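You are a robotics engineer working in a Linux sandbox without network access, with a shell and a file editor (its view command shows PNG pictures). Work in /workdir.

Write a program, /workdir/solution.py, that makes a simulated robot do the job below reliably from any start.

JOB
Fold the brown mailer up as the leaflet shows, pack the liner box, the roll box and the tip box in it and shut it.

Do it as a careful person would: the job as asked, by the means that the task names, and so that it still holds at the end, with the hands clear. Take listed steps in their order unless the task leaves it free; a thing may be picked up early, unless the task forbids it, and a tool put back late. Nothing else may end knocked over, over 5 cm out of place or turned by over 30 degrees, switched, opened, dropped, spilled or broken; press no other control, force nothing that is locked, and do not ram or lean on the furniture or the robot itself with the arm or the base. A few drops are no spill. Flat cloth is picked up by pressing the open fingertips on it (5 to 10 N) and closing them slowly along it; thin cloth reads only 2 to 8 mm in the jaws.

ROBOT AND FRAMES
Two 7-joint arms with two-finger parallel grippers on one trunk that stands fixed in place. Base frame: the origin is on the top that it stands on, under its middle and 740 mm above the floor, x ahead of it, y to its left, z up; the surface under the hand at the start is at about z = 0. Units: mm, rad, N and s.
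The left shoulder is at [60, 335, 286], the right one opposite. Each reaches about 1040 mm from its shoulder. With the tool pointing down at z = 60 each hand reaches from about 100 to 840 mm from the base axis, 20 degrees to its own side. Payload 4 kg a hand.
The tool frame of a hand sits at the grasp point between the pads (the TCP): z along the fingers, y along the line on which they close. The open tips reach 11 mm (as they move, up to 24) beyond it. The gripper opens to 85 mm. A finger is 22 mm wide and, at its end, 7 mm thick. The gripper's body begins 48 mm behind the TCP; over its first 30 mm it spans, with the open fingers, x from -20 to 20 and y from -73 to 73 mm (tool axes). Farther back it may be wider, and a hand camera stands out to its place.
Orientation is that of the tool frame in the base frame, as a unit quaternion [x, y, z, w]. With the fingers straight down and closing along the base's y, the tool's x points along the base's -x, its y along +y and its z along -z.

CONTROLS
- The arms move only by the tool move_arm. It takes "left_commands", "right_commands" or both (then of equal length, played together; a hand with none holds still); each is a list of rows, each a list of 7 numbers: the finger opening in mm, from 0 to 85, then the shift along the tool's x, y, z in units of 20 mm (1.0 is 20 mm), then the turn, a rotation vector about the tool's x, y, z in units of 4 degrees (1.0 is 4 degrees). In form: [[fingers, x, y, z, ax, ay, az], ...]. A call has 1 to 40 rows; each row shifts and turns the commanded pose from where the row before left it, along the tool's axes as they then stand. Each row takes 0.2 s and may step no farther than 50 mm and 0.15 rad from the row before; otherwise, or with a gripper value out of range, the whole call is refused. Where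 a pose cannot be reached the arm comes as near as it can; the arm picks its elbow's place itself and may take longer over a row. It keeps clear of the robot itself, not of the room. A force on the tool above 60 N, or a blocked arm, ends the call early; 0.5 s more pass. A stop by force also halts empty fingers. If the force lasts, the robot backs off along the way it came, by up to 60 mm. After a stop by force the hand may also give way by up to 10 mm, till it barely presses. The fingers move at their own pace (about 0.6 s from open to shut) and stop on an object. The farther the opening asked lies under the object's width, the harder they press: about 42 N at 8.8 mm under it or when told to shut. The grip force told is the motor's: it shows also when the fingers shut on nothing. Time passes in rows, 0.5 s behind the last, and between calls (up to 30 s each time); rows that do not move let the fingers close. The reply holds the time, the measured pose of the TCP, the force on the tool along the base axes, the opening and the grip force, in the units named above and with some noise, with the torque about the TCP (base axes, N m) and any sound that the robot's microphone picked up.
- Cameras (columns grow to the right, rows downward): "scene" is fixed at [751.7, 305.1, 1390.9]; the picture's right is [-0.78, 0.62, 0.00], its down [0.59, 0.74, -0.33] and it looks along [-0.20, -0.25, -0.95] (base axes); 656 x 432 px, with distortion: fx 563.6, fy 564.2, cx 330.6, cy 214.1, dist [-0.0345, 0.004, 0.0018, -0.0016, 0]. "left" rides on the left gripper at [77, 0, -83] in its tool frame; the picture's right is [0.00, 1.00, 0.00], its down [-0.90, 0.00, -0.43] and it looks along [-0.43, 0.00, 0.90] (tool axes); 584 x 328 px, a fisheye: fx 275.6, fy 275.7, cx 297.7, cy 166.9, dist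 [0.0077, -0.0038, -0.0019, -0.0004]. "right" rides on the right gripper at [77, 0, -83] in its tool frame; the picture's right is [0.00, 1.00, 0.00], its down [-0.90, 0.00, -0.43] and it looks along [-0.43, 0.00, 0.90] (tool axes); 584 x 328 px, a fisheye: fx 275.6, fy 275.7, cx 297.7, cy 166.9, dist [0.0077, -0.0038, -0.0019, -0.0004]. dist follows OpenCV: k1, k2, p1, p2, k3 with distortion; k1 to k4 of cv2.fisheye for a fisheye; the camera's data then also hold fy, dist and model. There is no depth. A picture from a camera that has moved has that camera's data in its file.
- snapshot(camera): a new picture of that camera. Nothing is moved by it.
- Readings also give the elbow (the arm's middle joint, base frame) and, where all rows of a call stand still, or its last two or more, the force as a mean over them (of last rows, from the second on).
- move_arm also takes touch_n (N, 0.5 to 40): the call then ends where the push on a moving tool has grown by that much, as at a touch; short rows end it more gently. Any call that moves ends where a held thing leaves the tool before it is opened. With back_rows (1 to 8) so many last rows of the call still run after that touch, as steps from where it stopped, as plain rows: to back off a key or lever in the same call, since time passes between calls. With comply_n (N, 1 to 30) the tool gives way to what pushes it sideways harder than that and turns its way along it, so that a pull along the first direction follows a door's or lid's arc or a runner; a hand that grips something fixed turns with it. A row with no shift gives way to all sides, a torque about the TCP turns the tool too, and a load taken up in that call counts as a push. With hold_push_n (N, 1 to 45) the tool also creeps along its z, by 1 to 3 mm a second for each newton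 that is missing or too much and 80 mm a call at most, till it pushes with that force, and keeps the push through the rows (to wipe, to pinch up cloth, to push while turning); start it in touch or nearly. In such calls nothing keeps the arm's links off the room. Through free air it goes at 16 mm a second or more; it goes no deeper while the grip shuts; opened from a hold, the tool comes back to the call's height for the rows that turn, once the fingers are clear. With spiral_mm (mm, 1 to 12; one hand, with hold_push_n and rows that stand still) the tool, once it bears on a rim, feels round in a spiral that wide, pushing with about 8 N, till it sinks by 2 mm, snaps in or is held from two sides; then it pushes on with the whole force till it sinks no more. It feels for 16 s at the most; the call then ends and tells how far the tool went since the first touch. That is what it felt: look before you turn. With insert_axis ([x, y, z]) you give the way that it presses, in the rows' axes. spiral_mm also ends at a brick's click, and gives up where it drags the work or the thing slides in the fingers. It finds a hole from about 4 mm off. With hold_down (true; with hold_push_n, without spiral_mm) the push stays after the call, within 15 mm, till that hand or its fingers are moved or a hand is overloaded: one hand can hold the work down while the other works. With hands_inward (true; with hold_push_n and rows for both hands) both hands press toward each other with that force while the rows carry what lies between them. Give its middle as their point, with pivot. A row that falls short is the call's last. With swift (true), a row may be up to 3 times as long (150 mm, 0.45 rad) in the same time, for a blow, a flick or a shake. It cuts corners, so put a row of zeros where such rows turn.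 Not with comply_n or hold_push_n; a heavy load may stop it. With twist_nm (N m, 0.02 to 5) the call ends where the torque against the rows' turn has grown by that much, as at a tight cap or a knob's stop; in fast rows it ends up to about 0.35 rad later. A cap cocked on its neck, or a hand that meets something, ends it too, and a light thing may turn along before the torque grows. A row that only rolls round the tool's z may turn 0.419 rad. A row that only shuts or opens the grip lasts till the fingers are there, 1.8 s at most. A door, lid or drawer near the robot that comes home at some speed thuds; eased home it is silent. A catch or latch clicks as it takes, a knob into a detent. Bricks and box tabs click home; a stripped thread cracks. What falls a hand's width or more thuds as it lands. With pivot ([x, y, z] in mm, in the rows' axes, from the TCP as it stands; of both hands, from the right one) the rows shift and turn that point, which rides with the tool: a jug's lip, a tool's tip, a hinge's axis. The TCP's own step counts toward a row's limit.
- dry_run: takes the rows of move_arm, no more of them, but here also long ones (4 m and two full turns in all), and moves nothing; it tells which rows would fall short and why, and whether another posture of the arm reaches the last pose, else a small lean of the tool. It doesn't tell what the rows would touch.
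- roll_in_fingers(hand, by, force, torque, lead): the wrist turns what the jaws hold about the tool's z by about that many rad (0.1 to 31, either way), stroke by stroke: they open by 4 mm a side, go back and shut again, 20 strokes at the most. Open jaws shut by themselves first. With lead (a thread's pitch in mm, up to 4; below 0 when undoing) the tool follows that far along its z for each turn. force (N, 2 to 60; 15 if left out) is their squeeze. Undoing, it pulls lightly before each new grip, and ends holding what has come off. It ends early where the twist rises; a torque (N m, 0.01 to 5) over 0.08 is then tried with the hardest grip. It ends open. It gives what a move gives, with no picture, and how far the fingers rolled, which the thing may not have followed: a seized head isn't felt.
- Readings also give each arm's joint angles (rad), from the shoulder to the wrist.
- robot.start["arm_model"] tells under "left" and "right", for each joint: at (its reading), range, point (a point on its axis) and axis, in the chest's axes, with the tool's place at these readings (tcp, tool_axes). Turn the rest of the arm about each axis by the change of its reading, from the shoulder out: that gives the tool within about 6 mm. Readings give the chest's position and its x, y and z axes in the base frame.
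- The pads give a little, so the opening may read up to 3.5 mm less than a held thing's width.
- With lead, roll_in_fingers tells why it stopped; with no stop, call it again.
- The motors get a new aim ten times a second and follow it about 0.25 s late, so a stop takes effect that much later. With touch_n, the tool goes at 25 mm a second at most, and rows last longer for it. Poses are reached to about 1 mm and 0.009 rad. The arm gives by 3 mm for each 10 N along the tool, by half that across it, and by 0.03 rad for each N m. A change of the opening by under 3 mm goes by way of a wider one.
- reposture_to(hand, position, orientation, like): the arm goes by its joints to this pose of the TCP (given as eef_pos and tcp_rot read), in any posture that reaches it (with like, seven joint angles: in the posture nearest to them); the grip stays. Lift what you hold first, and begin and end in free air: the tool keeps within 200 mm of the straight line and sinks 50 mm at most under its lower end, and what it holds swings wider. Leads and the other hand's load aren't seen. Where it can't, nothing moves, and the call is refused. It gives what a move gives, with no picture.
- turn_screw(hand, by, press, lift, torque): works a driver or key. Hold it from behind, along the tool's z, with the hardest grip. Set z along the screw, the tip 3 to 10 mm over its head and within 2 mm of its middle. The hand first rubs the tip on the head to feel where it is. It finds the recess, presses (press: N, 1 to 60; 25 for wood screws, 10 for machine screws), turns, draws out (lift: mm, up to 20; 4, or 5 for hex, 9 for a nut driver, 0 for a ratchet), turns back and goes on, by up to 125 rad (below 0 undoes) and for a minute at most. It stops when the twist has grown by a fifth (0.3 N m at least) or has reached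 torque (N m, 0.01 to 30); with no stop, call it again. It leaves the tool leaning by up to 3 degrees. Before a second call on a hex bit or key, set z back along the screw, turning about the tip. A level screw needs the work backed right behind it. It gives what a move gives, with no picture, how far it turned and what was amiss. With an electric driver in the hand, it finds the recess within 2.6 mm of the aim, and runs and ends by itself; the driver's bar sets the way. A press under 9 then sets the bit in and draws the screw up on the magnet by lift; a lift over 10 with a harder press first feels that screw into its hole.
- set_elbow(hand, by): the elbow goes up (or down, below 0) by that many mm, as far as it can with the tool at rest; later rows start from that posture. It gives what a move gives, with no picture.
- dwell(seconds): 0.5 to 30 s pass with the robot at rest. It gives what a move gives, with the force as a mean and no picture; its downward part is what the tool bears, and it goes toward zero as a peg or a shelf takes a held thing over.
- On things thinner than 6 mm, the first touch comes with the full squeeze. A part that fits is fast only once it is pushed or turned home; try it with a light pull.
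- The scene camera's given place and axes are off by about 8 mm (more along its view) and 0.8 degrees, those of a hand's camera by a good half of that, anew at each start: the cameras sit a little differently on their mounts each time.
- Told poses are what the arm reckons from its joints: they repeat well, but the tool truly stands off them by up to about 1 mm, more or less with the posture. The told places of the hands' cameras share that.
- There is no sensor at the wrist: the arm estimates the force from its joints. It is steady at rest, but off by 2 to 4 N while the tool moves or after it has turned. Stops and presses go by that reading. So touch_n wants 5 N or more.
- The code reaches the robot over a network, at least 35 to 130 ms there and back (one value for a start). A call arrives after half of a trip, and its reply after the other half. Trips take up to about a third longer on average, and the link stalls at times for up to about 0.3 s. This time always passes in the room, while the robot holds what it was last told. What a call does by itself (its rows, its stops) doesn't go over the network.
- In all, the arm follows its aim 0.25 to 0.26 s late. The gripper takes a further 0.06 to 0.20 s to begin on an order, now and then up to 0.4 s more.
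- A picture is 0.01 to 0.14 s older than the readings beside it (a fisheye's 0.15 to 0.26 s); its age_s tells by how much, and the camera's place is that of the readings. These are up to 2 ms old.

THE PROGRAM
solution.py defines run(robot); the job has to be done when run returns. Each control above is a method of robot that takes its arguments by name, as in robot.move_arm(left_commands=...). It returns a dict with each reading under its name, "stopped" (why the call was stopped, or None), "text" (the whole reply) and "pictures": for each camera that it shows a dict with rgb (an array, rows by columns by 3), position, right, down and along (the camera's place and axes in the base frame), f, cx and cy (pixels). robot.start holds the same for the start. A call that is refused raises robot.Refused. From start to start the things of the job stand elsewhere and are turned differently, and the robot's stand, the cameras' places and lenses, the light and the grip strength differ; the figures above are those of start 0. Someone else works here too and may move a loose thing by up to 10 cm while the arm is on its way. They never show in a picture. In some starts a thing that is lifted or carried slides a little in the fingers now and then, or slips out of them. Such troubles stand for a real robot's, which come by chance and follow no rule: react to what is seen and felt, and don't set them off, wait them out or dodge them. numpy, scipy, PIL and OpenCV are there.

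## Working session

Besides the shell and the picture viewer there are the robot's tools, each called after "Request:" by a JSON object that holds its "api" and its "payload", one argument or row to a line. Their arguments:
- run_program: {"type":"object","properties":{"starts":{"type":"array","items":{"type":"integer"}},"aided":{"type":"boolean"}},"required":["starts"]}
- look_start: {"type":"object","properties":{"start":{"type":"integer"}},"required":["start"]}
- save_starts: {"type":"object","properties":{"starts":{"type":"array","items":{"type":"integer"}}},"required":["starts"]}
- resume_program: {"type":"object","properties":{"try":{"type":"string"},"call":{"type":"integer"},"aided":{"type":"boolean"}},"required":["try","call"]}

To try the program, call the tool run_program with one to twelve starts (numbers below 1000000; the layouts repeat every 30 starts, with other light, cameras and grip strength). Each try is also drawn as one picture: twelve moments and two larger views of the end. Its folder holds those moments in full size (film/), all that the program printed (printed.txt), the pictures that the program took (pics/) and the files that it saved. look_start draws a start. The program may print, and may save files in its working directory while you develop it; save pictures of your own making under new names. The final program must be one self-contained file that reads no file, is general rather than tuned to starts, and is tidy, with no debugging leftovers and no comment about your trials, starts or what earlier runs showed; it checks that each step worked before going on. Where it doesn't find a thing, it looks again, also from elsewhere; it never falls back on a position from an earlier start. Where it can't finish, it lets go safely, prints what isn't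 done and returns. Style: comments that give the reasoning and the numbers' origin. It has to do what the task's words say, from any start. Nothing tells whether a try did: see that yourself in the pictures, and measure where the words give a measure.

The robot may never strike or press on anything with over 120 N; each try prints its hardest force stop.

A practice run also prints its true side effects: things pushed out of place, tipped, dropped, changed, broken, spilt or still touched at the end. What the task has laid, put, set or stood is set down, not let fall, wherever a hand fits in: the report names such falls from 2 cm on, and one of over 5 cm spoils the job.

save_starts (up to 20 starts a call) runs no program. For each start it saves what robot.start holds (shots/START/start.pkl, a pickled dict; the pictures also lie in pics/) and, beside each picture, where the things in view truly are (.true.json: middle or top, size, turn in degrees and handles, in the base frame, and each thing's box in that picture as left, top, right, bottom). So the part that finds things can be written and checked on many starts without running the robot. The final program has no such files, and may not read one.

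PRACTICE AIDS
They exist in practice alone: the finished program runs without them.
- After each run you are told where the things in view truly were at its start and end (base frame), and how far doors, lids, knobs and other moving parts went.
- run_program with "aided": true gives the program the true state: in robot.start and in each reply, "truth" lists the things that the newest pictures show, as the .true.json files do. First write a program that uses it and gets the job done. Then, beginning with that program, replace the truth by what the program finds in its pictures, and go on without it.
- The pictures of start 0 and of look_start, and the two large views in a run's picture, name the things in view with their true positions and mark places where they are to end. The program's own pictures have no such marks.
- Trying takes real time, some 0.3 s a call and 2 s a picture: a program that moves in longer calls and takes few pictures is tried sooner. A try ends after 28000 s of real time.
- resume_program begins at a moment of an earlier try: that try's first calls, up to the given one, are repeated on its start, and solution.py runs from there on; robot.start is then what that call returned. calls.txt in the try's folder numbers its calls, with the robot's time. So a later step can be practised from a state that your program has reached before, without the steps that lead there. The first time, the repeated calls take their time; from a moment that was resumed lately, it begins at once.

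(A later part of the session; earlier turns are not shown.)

```bash
cd /workdir && ls && wc -l src/* && cat src/7_folds.py
```

```text
c1.py
chk.py
dev.py
e1.py
e2.py
ed.py
geo.py
geo0.py
ik.py
l1
lay.py
lg
lib0.py
lib1.py
mk
mont.py
pics
runs
shots
sm
solution.py
src
st.py
stages.py
stages_039.py
start0
stub.py
t1.py
t10.py
t2.py
t3.py
t4.py
t5.py
t6.py
t7.py
t8.py
t9.py
tab.py
tv.py
v
vis.py
  156 src/1_geometry.py
  117 src/2_model.py
  220 src/3_vision.py
  300 src/4_arms.py
  179 src/5_look.py
  205 src/6_boxes.py
  406 src/7_folds.py
  172 src/8_job.py
 1755 total

# --------------------------------------------------------------- the folds
#
# A crease springs back to about 0.63 of how far it was bent (less 7 degrees),
# and most of that set comes within 10 s.  So a fold that has to stand at 90 is
# bent to about 150 and held there.  A flat panel gives no hold from above: a
# fingertip is pressed against its edge, and friction carries the edge up while
# the other hand keeps the blank from sliding.

SET_TIME = 10


def feel_edge(arms, hand, inward, overhang=.3):
    """From 6 above the table beside a panel, feel for the table and then for the panel's edge.  Gives the tip there.

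    Beyond the table's edge the tip goes to height `overhang` instead.
    """
    if arms.feel(hand, 0, 0, -10):
        arms.go(hand, arms.pose(hand).shifted(0, 0, .3))
    else:
        arms.go(hand, arms.pose(hand).shifted(0, 0, overhang - arms.pose(hand).tip[2]))
    if not arms.feel(hand, *(23 * vec(*inward))):
        raise Trouble("felt no card's edge")
    return arms.pose(hand).tip


def hold_base(arms, hand, x, y, R):
    """Press the base on the table with 40 N, which resists some 20 N of sideways push."""
    arms.travel({hand: tip_over(x, y, 6, R)}, 130)
    arms.press(hand, 40)


def fold_front(bench, attempt):
    """The left hand raises the front wall, beside its thumb notch; the right one leans out of its way."""
    arms = bench.arms
    edge = vec(0, -130, 0)

    def at(angle, radius, tilt=15, off=-1.5):
        """The finger's side at that radius from the crease, the wall standing at that angle."""
        y = edge[1] + WALL - radius * cosd(angle) + off * sind(angle)
        z = edge[2] + HALF_CARD + radius * sind(angle) + off * cosd(angle)
        return tip_at((-30, y, z), lean(0, -tilt, 90), 0, (11, 0, 0))

    arms.travel({'right': tip_over(-10, 12, 6, lean(10, 42, 180)), 'left': at(0, 80, 0).shifted(0, 0, 6)}, 120)
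    arms.press('right', 40)
    if bench.mailer.angles['front'] < 20:
        edge = feel_edge(arms, 'left', (0, 1, 0)) + (0, 11, 0)
        # Aimed 11 inside the edge, the arm's give presses on it with some 13 N; the blank creeps a little.
        arms.go('left', *[at(0, 60, 0, -1.2)] * 3, step=3)
        creep = arms.tip('left')[1] + 10 - edge[1]
        arms.go('left', *[at(angle, 60 + angle / 60, 0, -1.2) for angle in range(4, 61, 8)])
        # Let go, the wall rests at about 28 degrees, and the finger gets under it.
        arms.go('left', at(60, 80, 0), at(40, 90, 8), at(8, 85), step=15)
        edge[1] += creep
    arms.go('left', at(20, 58), *[at(angle, 55) for angle in range(30, 155, 12)], *[at(155, 55)] * 3, step=15)
    arms.wait(SET_TIME)
    arms.go('left', *[at(angle, 55) for angle in range(145, 50, -12)], at(60, 100), step=20)
    arms.let_go('right')
    arms.go('right', arms.pose('right').shifted(0, 20, 55))


def fold_back(bench, attempt):
    """The right hand lifts the lid by the far edge of its wing, bends it up from below, and then gets behind the back wall."""
    arms = bench.arms
    # The wing's far edge, near its crease, and that edge's normal.
    corner, normal = vec(103, 232.7, 0), vec(.316, .949, 0)
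    square = upright(heading(normal))

    def at(x, y, z, to_x, to_y):
        return tip_at((x, y, z), lean(to_x, to_y, 90), 0, (-11, 0, 0))

    def under_wing(angle, radius, tilt):
        """Polar about the back wall's crease.  The lean outward lets the tuck flap pass the gripper's links."""
        return at(110, HALF_WIDTH + radius * cosd(angle), HALF_CARD + radius * sind(angle), 27, tilt)

    def on_wall(angle, radius=55, tilt=32):
        return at(45, HALF_WIDTH + radius * cosd(angle) + HALF_CARD * sind(angle),
                  HALF_CARD + radius * sind(angle) - HALF_CARD * cosd(angle), 10, tilt)

    elevation = bench.mailer.angles['back'] + bench.mailer.angles['lid']
    flat, behind = elevation < 5, at(110, 270, 60, 27, 20)
    start = tip_at(corner + 9 * normal + (0, 0, 6), square, 0, (-11, 0, 0)) if flat else behind.shifted(90, 0, 0)
    arms.travel({'left': tip_over(45, -20, 6, lean(-10, -15, -90)), 'right': start}, 130 if flat else 300)
    arms.press('left', 40)
    if flat:
        # A lid that overhangs the table droops a little.
        edge = feel_edge(arms, 'right', -normal, (-3, .3, -7)[attempt % 3]) - 11 * normal

        def lifting(angle, preload=8):
            arm = turn((1, 0, 0), angle) @ (vec(0, 102.6, -1.2) - preload * normal)
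            return tip_at(edge - (0, 102.6, -1.2) + arm, square, 0, (-11, 0, 0))

        arms.go('right', *[lifting(0)] * 3, step=3)
        arms.go('right', *[lifting(angle) for angle in range(4, 53, 6)])
        arms.go('right', lifting(52, -10), at(110, 248, 45, 14, 12), step=15)
    if elevation < 35:
        arc = [under_wing(*place) for place in ((6, 170, 22), (15, 165, 24), (28, 158, 27), (40, 152, 27), (52, 146, 25),
                                                (65, 142, 22), (78, 140, 18), (90, 140, 15), (100, 140, 15))]
        arms.go('right', at(110, 248, 14, 27, 22), *arc, *arc[-1:] * 8, step=15)
        # Let go, the wall rests at about 35 degrees.  A tip that slid sideways instead would catch in the wing's crease.
        arms.go('right', *arc[7:2:-1], behind, step=25)
    arms.go('right', at(45, 260, 30, 14, 20), at(45, 180, 26, 12, 28), on_wall(24, 62), on_wall(36, 60),
            on_wall(48, 58), on_wall(62), step=15)
    arms.go('right', *map(on_wall, (76, 88, 100, 112, 124, 136, 147, 160, 160, 160)), step=15)
    arms.wait(SET_TIME)
    away = on_wall(75).shifted(0, 90, 30)
    arms.go('right', *map(on_wall, range(150, 70, -12)), away, away.shifted(170, 50, 30), step=20)
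    arms.let_go('left')


# An ear's lower edge runs 2 mm over the flat side wall and jams on it if the
# wall it hangs on is tipped.  So the finger pushes low at first, leaning away.
# Per step: the ear's angle, the contact's distance from its crease and height, the hand's lean outward and to +Y.
EAR_STROKES = {
    'back ear': ((0, 50, 20, 31, -7), (25, 50, 23, 28, -7), (50, 47, 28, 22, -9), (80, 44, 30, 15, -9),
                 (110, 42, 30, 12, -7), (135, 42, 30, 10, -7), (155, 42, 30, 10, -10)),
    'front ear': ((0, 48, 12, -9, -13), (25, 48, 15, -3, -13), (50, 46, 24, 4, -10), (80, 42, 28, 10, -3),
                  (110, 42, 28, 12, 2), (135, 42, 28, 12, 4), (153, 42, 28, 12, 5)),
}


def fold_ears(bench, side):
    """Swing both ears of one side in, while the other hand holds the base."""
    arms, hand = bench.arms, HAND[side]
    hold_base(arms, OTHER[hand], -side * 37, 0, lean(-side, 0, -90))
    for ear, end in (('back ear', 1), ('front ear', -1)):
        if bench.mailer.angles[ear, side] > 70:
            continue
        # At the back the hand comes in under the wing, with its camera outward.
        azimuth = 90 - 90 * side if end > 0 else -90
        x, y, z, to_x, to_y = (146, 112, 22, 32, -10) if end > 0 else (140, -114, 11, -10, -13)
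        behind = tip_at((side * x, y, z), lean(side * to_x, to_y, azimuth))
        stroke = []
        for angle, radius, height, to_x, to_y in EAR_STROKES[ear]:
            R = turn((1, 0, 0), end * (89 if angle < 30 else 87)) @ turn((0, 1, 0), -side * angle)
            point = vec(side * 95, end * HALF_WIDTH, HALF_CARD) + R @ (side * radius, end * height, -HALF_CARD)
            stroke.append(tip_against(point, -R[:, 2], lean(side * to_x, to_y, azimuth)))
        arms.travel({hand: behind.shifted(side * 45, 0, 10) if end > 0 else behind}, 110)
        arms.go(hand, behind, behind.shifted(0, -end * 21, 0), *stroke[:3], step=10)
        arms.go(hand, *stroke[3:], stroke[-1], step=15)
        arms.wait(SET_TIME)
        arms.go(hand, *stroke[5:2:-1], stroke[3].shifted(side * 25, 0, 0), stroke[3].shifted(side * 45, 0, 70), step=25)
    if bench.mailer.angles['inner wall', side] < 14:
        crease_inner_wall(arms, side)
    arms.let_go(OTHER[hand])


def side_finger(side, x, z, tilt, gap=0):
    """The back of the inner fingertip at (x, z), across the middle of a side wall, the hand leaning outward by `tilt`."""
    return tip_at((side * x, -6, z), lean(side * tilt, 0, -90), gap, (0, side * (gap / 2 + 7), 0))


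def crease_inner_wall(arms, side):
    """Bend an inner wall up to 60 degrees; it then rests at about 28, with room for a finger under it.

    The side has to lie flat on the table for this, or the crease 7 mm farther in gives way instead.
    """
    hand = HAND[side]

    def at(x, z):
        """The finger's flat side at (x, z): its back would ride up on the card.  The camera points away from the leaflet."""
        return tip_at((side * x, -6, z), upright(90 + 90 * side), 0, (11, 0, 0))

    def lifting(angle, radius=65):
        """The crease is 73 inside the felt edge; 8 of preload make some 14 N."""
        return at(side * x - 11 - 73 + radius * cosd(angle) + 1.2 * sind(angle),
                  z + HALF_CARD + radius * sind(angle) - 1.2 * cosd(angle))

    # The hand turns out here, where its camera clears the other hand.
    arms.travel({hand: side_finger(side, 225, 90, 0)}, 110)
    arms.travel({hand: at(256, 6)}, 110)
    x, _, z = feel_edge(arms, hand, (-side, 0, 0), .8)
    arms.go(hand, *[lifting(0)] * 3, step=3)
    arms.go(hand, *map(lifting, range(4, 69, 8)))
    arms.go(hand, lifting(68, 85), at(235, 90), step=15)


def square_walls(bench, side):
    """Push the lid, with the back wall, and then the front wall upright.

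    A side wall only rolls over the ears if these stand at 86 degrees or more.
    Creases keep any angle within some 7 degrees of their rest, and a lid bent
    forward once no longer weighs the back wall down.
    """
    arms, hand = bench.arms, HAND[side]

    def behind_lid(y, z):
        return tip_at((side * 70, y, z), upright(-90), 0, (11, 0, 0))

    def about_foot(angle):
        return behind_lid(HALF_WIDTH + 215 * cosd(angle), 215 * sind(angle))

    def about_rim(angle):
        return behind_lid(56.5 + 150 * cosd(angle) + HALF_CARD * sind(angle), RIM + 150 * sind(angle))

    def before_wall(y, z=50):
        return tip_at((side * 75, y, z), lean(side * 8, -3, -90), 0, (-11, 0, 0))

    # The holding hand leans out of the lid's way.
    hold_base(arms, OTHER[hand], -side * 37, -3, lean(-side, -17, -90))
    arms.travel({hand: about_foot(33).shifted(side * 150, 0, 0)}, 300)
    arms.go(hand, about_foot(33))
    arms.go(hand, *map(about_foot, range(39, 82, 7)), *map(about_rim, (90, 100, 108, 116, 116)), step=15)
    above = about_rim(65).shifted(0, 0, 70)
    arms.go(hand, *map(about_rim, (100, 85, 65)), above, above.shifted(side * 130, -100, 0))
    arms.travel({hand: before_wall(-100)}, 110)
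    arms.go(hand, before_wall(-60), before_wall(-60), before_wall(-80), step=10)
    arms.go(hand, before_wall(-80, 150), before_wall(-80, 150).shifted(side * 140, 0, 0))
    arms.let_go(OTHER[hand])
    bench.mailer.angles.update(front=89, back=88, lid=2)


# How a side stands that was rolled in but is not held by its tabs.
SPRUNG_BACK = {'outer wall': 50, 'wall top': 20, 'inner wall': 72}


def fold_side(bench, side):
    """Raise a side wall and roll it in over the ears till its tabs click."""
    arms, hand = bench.arms, HAND[side]

    def at(x, z, tilt, gap=0):
        return side_finger(side, x, z, tilt, gap)

    def pads(outer, inner):
        """The two pads' tips at these (x, z)."""
        span, (x, z) = vec(*outer) - inner, (vec(*outer) + inner) / 2
        return tip_at((side * x, -6, z), lean(-side * heading(span), 0, -90), float(norm(span)))

    def on_outer_wall(angle, radius, tilt=35):
        return at(HALF_LENGTH + radius * cosd(angle), HALF_CARD + radius * sind(angle), tilt)

    def astride(y, z, tilt, gap):
        return tip_at((side * 95, y, z), lean(0, -tilt, -90), gap)

    angles = bench.mailer.angles
    if angles['wall top', side] + angles['inner wall', side] < 55:
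        # Get under the inner wall and raise the outer wall by it.
        arms.travel({hand: at(260, 30, 12)}, 110)
        arms.go(hand, at(258, 10, 15), at(230, 12, 15), at(215, 24, 20), at(200, 36, 24), at(186, 48, 28),
                on_outer_wall(38, 100, 32), on_outer_wall(50, 100), on_outer_wall(62, 100), on_outer_wall(74, 102),
                on_outer_wall(85, 105), step=15)
        # The inner finger stays on the inner wall while the outer one opens down behind the outer wall ...
        arms.go(hand, *[at(107, 106, 35, gap) for gap in (10, 20, 30, 40, 50, 60, 70, 70, 70)])
        arms.go(hand, at(90, 110, 35, 70), at(72, 110, 35, 70), pads((117, 65), (60, 105)), pads((112, 58), (53, 92)), step=10)
    else:
        # A side that has sprung back from a roll is gathered from outside, with one finger on each wall.
        gather = [pads((x, z), (x - 45, z + 32)) for x, z in ((215, 48), (150, 52), (134, 50), (120, 57), (106, 58))]
        arms.travel({hand: gather[0]}, 150)
        arms.go(hand, *gather[1:], step=10)
    angles.update({(name, side): angle for name, angle in SPRUNG_BACK.items()})
    # ... and then sweeps the inner wall down against it.
    arms.go(hand, *(pads(outer, inner) for outer, inner in (
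        ((107, 52), (49, 79)), ((104, 46), (49, 66)), ((102, 42), (53, 55)), ((101, 38), (60, 45)),
        ((101, 35), (69, 38)), *[((100.5, 33), (78, 33))] * 2)))
    # The wall's top is still aslant.  The hand leans along the wall, loosely so as not to drag it,
    # then pinches the inner wall upright over its slots and presses the top down with its knuckles.
    clicks = arms.clicks
    try:
        arms.go(hand, astride(4, 31, 10, 19), *[astride(15, 28, 20, gap) for gap in (19, 15, 11, 7, 7, 7)],
                astride(19, 18, 20, 7))
        arms.push(hand, 44)
        if arms.clicks < clicks + 2:
            arms.push(hand, 44)
        if arms.clicks < clicks + 2:
            # The arm's give makes 3 mm some 10 N more, still under the robot's limit of 60.
            arms.go(hand, *[arms.pose(hand).shifted(0, 0, -3)] * 6)
    finally:
        if arms.clicks > clicks:
            latched = {(name, side): 90 for name in (*SPRUNG_BACK, 'front ear', 'back ear')} | {'front': 90, 'back': 90}
            angles.update(latched)
            bench.mailer.fixed.update(latched)
    if arms.clicks == clicks:
        raise Trouble('the side wall did not click')
    leave_wall(arms, side)


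def hold_wall(arms):
    """The left hand pinches the finished left wall and presses the mailer on the table by it."""
    def astride(z, gap):
        return tip_at((-94.7, -22, z), lean(0, -22, -90), gap)

    arms.travel({'left': astride(85, 28).shifted(0, -10, 0)}, 130)
    arms.go('left', astride(48, 28), *[astride(48, 3)] * 3, step=15)
    arms.press('left', 20)


def leave_wall(arms, side):
    arms.let_go(HAND[side], 30)
    arms.withdraw(HAND[side], 125)


# With the walls up, the lid's place is given by its elevation: 0 when shut, 90 upright.

def on_lid(elevation, along):
    """(y, z) in the lid's middle plane, that far from its crease."""
    return vec(HALF_WIDTH, RIM) + along * vec(-cosd(elevation), sind(elevation))


def on_tuck(elevation, fold, along):
    """(y, z) in the tuck flap's middle plane, that far from its crease, with the flap folded by that angle."""
    return on_lid(elevation, LID_LENGTH) + along * vec(-cosd(elevation - fold), sind(elevation - fold))


def tuck_grip(side, R, elevation, fold, gap, back=0):
    """The fingers over the tuck flap from its free edge, their tips 16 short of its crease.

    `R` gives the tool's axes as they would be on an upright flap.
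    """
    y, z = on_tuck(elevation, fold, 16 + back)
    R = turn((1, 0, 0), 90 - elevation + fold) @ R
    return Pose(vec(side * 32, y - .5, z) - 24 * R[:, 2], R, gap)


def grip_tuck(arms, side, R):
    """Pinch the tuck flap with the lid leaning back at 103 degrees, which leaves room for the other hand."""
    hand = HAND[side]
    arms.travel({hand: tuck_grip(side, R, 103, 0, 85, 70)}, 300)
    arms.go(hand, *[tuck_grip(side, R, 103, 0, gap) for gap in (85, 60, 40, 20, 8, 0, 0)])
    if arms.gap(hand) < 1.2:
        raise Trouble('missed the tuck flap')


# Per step: the wing's angle and the hand's lean outward and to +Y.
WING_STROKE = ((-25, 22, 22), (0, 22, 22), (20, 22, 18), (45, 22, 10), (70, 22, 2), (95, 22, -4),
               (120, 20, -9), (140, 16, -12), (160, 10, -13))


def fold_wing(bench, side):
    """Fold one wing in.  The lid's crease is the weaker, so the other hand holds the lid and presses the mailer down by it."""
    arms, hand = bench.arms, HAND[side]
    camera_outward = upright(90 + 90 * side)
    grip_tuck(arms, -side, camera_outward)
    arms.press(OTHER[hand], 16, (0, cosd(103), -sind(103)))
    outward, inside = vec(side, 0, 0), vec(0, -sind(103), -cosd(103))
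    stroke = []
    for angle, to_x, to_y in WING_STROKE:
        normal = outward * sind(angle) - inside * cosd(angle)
        point = vec(side * 87, *on_lid(103, 60)) + 45 * (outward * cosd(angle) + inside * sind(angle))
        stroke.append(tip_against(point + HALF_CARD * normal, normal, lean(side * to_x, to_y, -90)))
    beside = stroke[0].shifted(side * 75, 0, 0)
    arms.travel({hand: beside.shifted(0, -130, 0)}, 160)
    arms.go(hand, beside, stroke[0])
    arms.go(hand, *stroke[1:4], step=10)
    arms.go(hand, *stroke[4:], stroke[-1], step=12)
    arms.wait(SET_TIME)
    arms.go(hand, *stroke[7:3:-1], stroke[4].shifted(side * 25, 0, 0), stroke[4].shifted(side * 70, -50, 30), step=20)
    arms.let_go(OTHER[hand], 40)
    arms.go(OTHER[hand], tuck_grip(-side, camera_outward, 103, 0, 40, 75))


def fold_tuck(bench, attempt):
    """Bend the tuck flap forward with the right hand, the lid giving way backward; the left holds the side wall."""
    arms = bench.arms
    # With its camera outward the wrist would run out of turn; with it inward the hand leans away from the other one.
    R = lean(12, 0, 180)

    def grip(elevation, fold, gap=0, back=0):
        return tuck_grip(1, R, elevation, fold, gap, back)

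    hold_wall(arms)
    grip_tuck(arms, 1, R)
    arms.go('right', grip(105, 12), grip(110, 25), grip(116, 38), grip(122, 52), grip(128, 68), grip(133, 84),
            grip(135, 100), grip(135, 100), step=10)
    arms.wait(SET_TIME)
    arms.go('right', grip(130, 85), grip(118, 70), grip(104, 58), step=15)
    arms.go('right', *[grip(104, 58, gap) for gap in (10, 25, 40)], grip(104, 58, 40, 70), step=20)
    leave_wall(arms, -1)


def shut_lid(bench, attempt):
    """Bring the lid down between the open fingers: one on the lid, one bending the tuck flap in behind the front wall."""
    arms = bench.arms

    def outside(elevation):
        return HALF_CARD * vec(sind(elevation), cosd(elevation))

    def pushing(elevation, short, slope, gap):
        """The rear pad on the lid, that far short of the tuck's crease, the pads' line rising toward it at `slope`."""
        pad = on_lid(elevation, LID_LENGTH - short) + outside(elevation)
        return tip_at((38, *(pad - gap / 2 * vec(cosd(slope), sind(slope)))), lean(0, -slope, 180), gap)

    def bending(elevation, fold, short, along):
        """The same, with the front pad on the tuck flap."""
        span = (on_lid(elevation, LID_LENGTH - short) + outside(elevation)
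                - on_tuck(elevation, fold, along) - outside(elevation - fold))
        return pushing(elevation, short, heading(span), float(norm(span)))

    # The left hand holds the mailer by the outer edge of its wall's top, out of the lid's way.
    arms.travel({'left': tip_at((-103, -35, 82), lean(-22, -3, 180))}, 130)
    arms.press('left', 25)
    start = pushing(112, 12, -15, 85)
    arms.travel({'right': start.shifted(0, 0, 80)}, 270)
    arms.go('right', start)
    arms.go('right', pushing(100, 16, -15, 85), pushing(85, 20, -15, 85), pushing(70, 20, -15, 85),
            pushing(55, 18, -22, 85), pushing(46, 15, -25, 80), *[pushing(46, 15, -25, 58)] * 2, step=15)
    # The flap clears the front wall only when bent to 106..113 degrees; at 113 it meets the wings.
    arms.go('right', bending(45, 55, 15, 48), bending(44, 70, 22, 48), bending(42, 85, 32, 48), bending(40, 100, 40, 47),
            *[bending(38, 113, 46, 46)] * 2, step=6)
    arms.go('right', bending(33, 113, 46, 46), bending(28, 112, 46, 43), step=4)
    arms.go('right', bending(24, 106, 46, 34), pushing(21, 46, 5, 60), pushing(14, 45, -8, 70), pushing(7, 40, -10, 70), step=6)
    arms.go('right', pushing(2, 40, -10, 70), pushing(-1, 40, -10, 70), step=3)
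    # Only friction holds the lid shut; resting here lets its crease relax.
    arms.wait(SET_TIME)
    arms.go('right', pushing(-1, 40, -10, 70).shifted(0, 0, 40), step=10)
    arms.let_go('left')
```

```bash
cd /workdir && cat src/8_job.py && cat dev.py stub.py mk sm l1
```

```text
# ------------------------------------------------------------------ the job

def recover(bench):
    """Let go of everything gently: a box is set down where it is, a pinch opened, the hold on the mailer ended last."""
    arms = bench.arms
    for hand in sorted(HANDS, key=lambda hand: hand in arms.pressing):
        try:
            if hand in arms.held:
                arms.feel(hand, 0, 0, -arms.tip(hand)[2], newtons=5)
                arms.go(hand, *[arms.pose(hand).opened(arms.held.pop(hand) + 8)] * 3)
            elif arms.gap(hand) > 1.2:
                # Card that springs back would wedge between fingers that are only half open.
                arms.let_go(hand, 30 if hand in arms.pressing else 85)
            elif hand in arms.pressing:
                arms.let_go(hand)
            if arms.tip(hand)[2] < 280:
                arms.withdraw(hand, 130, least=70)
        except Trouble as trouble:
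            print(f'While letting go: {trouble}')


def until(bench, what, step, done, tries=4):
    """Do a step, and again if `done` then finds that it did not work."""
    def guarded(action, *arguments):
        try:
            return action(*arguments)
        except Trouble as trouble:
            print(f'{what}: {trouble}')
            recover(bench)
            return None

    for attempt in range(tries):
        guarded(step, attempt)
        worked = guarded(done)
        if worked or worked is None and done():
            return
    raise GiveUp(f'{what}: no success in {tries} tries')


def fold_until(bench, what, step, folds, least):
    """Fold till the pictures show the angles in `least`; `folds` is as for Bench.watch."""
    def done():
        bench.watch(folds)
        return all(bench.mailer.angles[name] >= angle for name, angle in least.items())

    until(bench, what, step, done)


def place_blank(bench):
    """Clear the blank's way of boxes, and slide and turn it to the workplace."""
    mailer = bench.mailer
    bench.arms.unwind()
    bench.survey(BOXES, blank=True)
    # The table surely lies under the arms' feet, the blank's base and the boxes, and so between them.
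    bench.footholds = [shoulder + 45 * vec(cosd(a), sind(a), 0) for shoulder in SHOULDER.values() for a in range(0, 360, 45)]
    bench.footholds += [vec(-40, 0, 0), *flat_outlines(mailer.frame)[0], *(frame.origin for frame in bench.boxes.values())]

    def in_the_way(direction):
        room = swept_room(slide_path(mailer.frame, direction))
        return [name for name, frame in bench.boxes.items() if np.any(Plan.cover([box_corners(name, frame)[:4]]) & room)]

    direction = min((1, -1), key=lambda d: 70 * len(in_the_way(d)) + d * (WORKPLACE.yaw - mailer.frame.yaw) % 360)

    def step(attempt):
        bench.locate(BOXES)
        path = slide_path(mailer.frame, direction)
        if not in_the_way(direction):
            return slide_blank(bench, path)
        for name in in_the_way(direction):
            park(bench, name, cv2.dilate(swept_room(path), disc(2)))

    def done():
        views = bench.watch()
        seen = {name: bench.agreed_box(name, views) for name in BOXES}
        bench.boxes.update({name: frame for name, frame in seen.items() if frame})
        return norm(mailer.frame.origin - WORKPLACE.origin) < 15 and abs(wrap(mailer.frame.yaw - WORKPLACE.yaw)) < 4

    until(bench, 'Turning the blank', step, done, tries=14)


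def raise_front(bench):
    ears = {('front ear', side): (-20, -40, 8) for side in HAND}
    fold_until(bench, 'Front wall', lambda attempt: fold_front(bench, attempt), {'front': (86, 0, 104), **ears}, {'front': 68})


def raise_back(bench):
    folds = {'back': (78, 0, 96), 'lid': (-28, -48, 40), **{('back ear', side): (-16, -40, 8) for side in HAND}}
    fold_until(bench, 'Back wall', lambda attempt: fold_back(bench, attempt), folds, {'back': 62})


def swing_ears(bench):
    for side in HAND:
        ears, wall = [('back ear', side), ('front ear', side)], ('inner wall', side)
        fold_until(bench, 'Ears', lambda attempt: fold_ears(bench, side),
                   {**dict.fromkeys(ears, (87, -32, 96)), wall: (26, 0, 48)}, {**dict.fromkeys(ears, 70), wall: 14})


def roll_sides(bench):
    """The left wall, held by the base; then the right one, held by the left wall, as the hands would meet inside."""
    arms, mailer = bench.arms, bench.mailer

    def left_wall(attempt):
        if mailer.angles['lid'] < -12 or min(mailer.angles['front'], mailer.angles['back']) < 83:
            square_walls(bench, -1)
        # Turned and leaning so, the holding hand keeps 20 from the other one's open fingers and 7 from the card.
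        hold_base(arms, 'right', 29, -9, lean(13, -4, -60))
        fold_side(bench, -1)
        arms.let_go('right')

    def right_wall(attempt):
        hold_wall(arms)
        fold_side(bench, 1)
        leave_wall(arms, -1)

    for side, step in ((-1, left_wall), (1, right_wall)):
        def done():
            loose = [name for name in SPRUNG_BACK if (name, side) not in mailer.fixed]
            folds = {(name, side): (mailer.angles[name, side], 0, SPRUNG_BACK[name] + 16) for name in loose}
            bench.watch({'lid': (mailer.angles['lid'], -32, 24), **folds})
            return not loose

        until(bench, f'The {HAND[side]} side wall', step, done)


def pack_boxes(bench):
    arms, mailer = bench.arms, bench.mailer
    for name, (_, _, z, *_) in PLACES.items():
        def inside(view):
            places = [mailer.frame.into(frame.origin) for _, frame in find_box(name, view, mailer.mounts[view.camera], z)]
            return any(abs(x) < 72 and abs(y) < 40 for x, y, _ in places)

        def done():
            hand = min(HANDS, key=lambda hand: norm(arms.aim[hand].p - mailer.frame.origin))
            views = bench.watch(hands=(hand,))
            return any(map(inside, views)) or inside(*bench.look_from(*LOOKOUTS[2], (hand,)))

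        until(bench, f'Packing the {name}', lambda attempt: pack(bench, name), done, tries=7)
    bench.watch()


def fold_wings(bench):
    for side in HAND:
        fold_until(bench, 'Wings', lambda attempt: fold_wing(bench, side),
                   {('wing', side): (94, -8, 104), 'lid': (-8, -32, 24)}, {('wing', side): 80})


def bend_tuck(bench):
    fold_until(bench, 'Tuck flap', lambda attempt: fold_tuck(bench, attempt),
               {'tuck': (58, 0, 80), 'lid': (-10, -32, 24)}, {'tuck': 35})


def close_lid(bench):
    fold_until(bench, 'Lid', lambda attempt: shut_lid(bench, attempt),
               {'lid': (90, 0, 90), 'tuck': (90, 42, 106)}, {'lid': 85})


STEPS = (('turn the blank', place_blank), ('raise the front wall', raise_front), ('raise the back wall', raise_back),
         ('fold the ears in', swing_ears), ('roll the side walls in', roll_sides), ('pack the boxes', pack_boxes),
         ('fold the wings', fold_wings), ('fold the tuck flap', bend_tuck), ('shut the lid', close_lid))


def run(robot):
    bench = Bench(robot)
    for number, (_, step) in enumerate(STEPS):
        try:
            step(bench)
        except (GiveUp, Trouble) as reason:
            recover(bench)
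            print(f'Stopped: {reason}.  Not done: ' + ', '.join(name for name, _ in STEPS[number:]) + '.')
            return
    print('The mailer is folded, packed and shut.')

# ================= dev tail
import time as _t, pickle as _pk, glob as _gl, traceback as _tb, sys as _sy
np.set_printoptions(precision=1,suppress=True,linewidth=200)
_log=open('log.txt','w'); _T={}; _Q={}; _A={}; _N=[0]; _B=[None]; _t0=_t.time()
def log(*a):
    _log.write(' '.join(str(x) for x in a)+'\n'); _log.flush()
print=log
def _short(n):
    w=n.replace('brown mailer','').split(); return ''.join(x[0] for x in w).upper() if len(w)>1 else w[0]
_KEY={'FW':'front','BW':'back','lid':'lid','TF':'tuck',**{c+k:(n,s) for c,s in(('R',1),('L',-1)) for k,n in(('FE','front ear'),('BE','back ear'),('LW','wing'),('OW','outer wall'),('WT','wall top'),('IW','inner wall'))}}
def _truth(reply):
    o=''
    for t in reply.get('truth',[]):
        _T[t['name']]=t
        if 'now' in t:
            k=_short(t['name'])
            if abs(_A.get(k,0)-t['now'])>=1.5: o+=f"{k} {t['now']:.0f} "; _A[k]=t['now']
    return o
def _merr(f):
    if 'brown mailer' not in _T or f is None: return ''
    m=_T['brown mailer']; d=f.into(vec(*m['centre'])); return f"M[{d[0]:.0f} {d[1]:.0f} y{wrap(m['yaw']-f.yaw):.0f}"+(f" t{m['tilt']}]" if m['tilt'] else ']')
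_call=Arms.call
def call(s,control,**k):
    try: r=_call(s,control,**k)
    except Trouble as e: log('REFUSED',e); raise
    _N[0]+=1; o=f'#{_N[0]}'; ch=_truth(r)
    fr=_sy._getframe(1)
    while fr.f_code.co_name in('play','move','go','feel','travel','face','swing','press','wait','view','let_go','push','withdraw'): fr=fr.f_back
    if control=='move_arm':
        for h in HANDS:
            if h+'_commands' in k or h in s.pressing and fr.f_code.co_name=='fold_side':
                o+=f" {h[0].upper()}{np.round(s.tip(h)).astype(int)} F{np.round(vec(*r[h+'_contact_force'])@s.frame.R).astype(int)}"+(f' g{s.gap(h):.0f}' if .6<s.gap(h)<84 else '')
    if control!='snapshot':
        for h in HANDS:
            if h+'_commands' in k or k.get('hand')==h:
                q=vec(*r[h+'_joint angles']); g=np.array(s.robot.start['arm_model'][h]['range']); near=np.flatnonzero((q<g[:,0]+.12)|(q>g[:,1]-.12))
                P=s.measured(h,0); w=P.p-WRIST*P.R[:,2]-SHOULDER[h]; e=vec(*r[h+'_elbow'])-SHOULDER[h]; w/=norm(w); e-=w*(e@w); up=vec(0,0,1)-w*w[2]; up/=norm(up)
                sw=np.degrees(np.arctan2(e@np.cross(w,up)*(1 if h=='right' else -1),e@up))
                if len(near) or not -12<sw<48: o+=f" !{h[0]} sw{sw:.0f}"+''.join(f' q{i+1}={q[i]:.2f}' for i in near)
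    ex=[l for l in r['text'].split('\n') if not l.startswith(('t:','left_','right_','chest','hardest','stops so','left joints','right joints')) and 'as much as was asked' not in l and control!='snapshot']
    if control=='set_elbow': o+=' SET_ELBOW'
    if control not in('snapshot','reposture_to') or ch or ex or len(o)>6: log(o,fr.f_code.co_name if control!='dwell' else 'dwell','|',_merr(_B[0].mailer.frame),ch,'TEXT '+' '.join(ex)[:200] if ex else '')
    return r
Arms.call=call
_can=Arms.can_reach
def can_reach(s,p):
    real=s.robot
    class R:
        Refused=real.Refused
        def dry_run(_,**k):
            r=real.dry_run(**k); _N[0]+=1
            if 'every row is in reach' not in r['text']: log('   DRY',r['text'][:260].replace('\n',' '))
            return r
    s.robot=R()
    try: return _can(s,p)
    finally: s.robot=real
Arms.can_reach=can_reach
_fit=Mailer.fit
def fit(s,views,free=(),*a,**k):
    q=_fit(s,views,free,*a,**k); inv={v:k for k,v in _KEY.items()}
    log(f'FIT {q:.2f} at {s.frame.origin[:2]} {wrap(s.frame.yaw):.1f} true-est',_merr(s.frame),' '.join(f"{inv[n]} {s.angles[n]:.0f}"+(f"/{_A.get(inv[n],0):.0f}" if _T else '') for n in free))
    _pk.dump((s.frame.origin,s.frame.yaw,s.angles,s.mounts,free,dict(_A),_T.get('brown mailer'),[(v.camera,v.picture) for v in views]),open(f'fit{_N[0]:03d}.pkl','wb'))
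    return q
Mailer.fit=fit
def _wrapbox(f):
    def g(bench,name,*a):
        r=f(bench,name,*a); b=bench.boxes.get(name,BASE); t=_T.get(name)
        log(f.__name__,name,r,b.origin[:2],f'{b.yaw:.0f}',*(['err',b.origin[:2]-t['centre'][:2],f"{wrap(b.yaw-t['yaw'],180):.0f}"] if t and f.__name__!='pack' else [bench.mailer.frame.into(vec(*t['centre'])),t['yaw'],t['tilt']] if t else []))
        return r
    return g
hover_over=_wrapbox(hover_over); park=_wrapbox(park); pack=_wrapbox(pack)
def _state(b):
    m,a=b.mailer,b.arms; F=lambda f:(f.origin[0],f.origin[1],f.yaw)
    return dict(n=_N[0],frame=F(m.frame),angles=m.angles,fixed=m.fixed,mounts=m.mounts,boxes={k:F(f) for k,f in b.boxes.items()},aim={h:tuple(p) for h,p in a.aim.items()},foot=b.footholds,A=_A)
def dev(robot,first=0,last=99,src=None,state=None):
    b=Bench(robot); _B[0]=b; _truth(robot.start)
    if src:
        S=_pk.load(open(_gl.glob(f'/workdir/runs/{src}/state{state or first}.pkl')[0],'rb')); m=b.mailer
        m.frame=Frame(*S['frame']); m.angles,m.fixed,m.mounts=S['angles'],S['fixed'],S['mounts']; b.boxes={k:Frame(*f) for k,f in S['boxes'].items()}
        b.arms.aim={h:Pose(*p) for h,p in S['aim'].items()}; b.arms.frame=m.frame; b.footholds=S['foot']; _N[0]=S['n']; _A.update(S['A'])
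    for i,(name,step) in enumerate(STEPS):
        if not first<=i<=last: continue
        log(f'=== {i} {name} after call {_N[0]} wall {_t.time()-_t0:.0f}')
        try: step(b)
        except Exception as e:
            log('ABORT',repr(e),'' if isinstance(e,(GiveUp,Trouble)) else _tb.format_exc()[-900:]); return
        _pk.dump(_state(b),open(f'state{i+1}.pkl','wb'))
    log(f'END call {_N[0]} wall {_t.time()-_t0:.0f}',{k:round(v) for k,v in _A.items()})
def run(robot): dev(robot)
#!/bin/bash
cd /workdir
if [ -n "$1" ]; then cat src/*.py dev.py $1 > solution.py; else cat src/*.py > solution.py; fi
python -c "import ast;ast.parse(open('/workdir/solution.py').read())"
#!/bin/bash
# sm [prefix]: only the notable lines of a run's logs
cd /workdir
./lg $1 | grep -E "^#####|^===|^END|ABORT|REFUSED|TEXT|DRY|^[A-Z][a-z]+[ a-zA-Z]*: |^While|^pack |FIT 0\.[0-7]|Traceback|Error" | cut -c1-${2:-210}
#!/bin/bash
# l1 run from to
cat /workdir/runs/$1/log.txt | sed -E 's/ +/ /g; s/\[ /[/g; s/ \]/]/g; s/; the commanded pose is now the measured one//' | awk -v a="$2" -v b="$3" '/^#[0-9]/{n=substr($1,2)+0} n>=a&&n<=b' | grep -v look_from | cut -c1-${4:-190}
```

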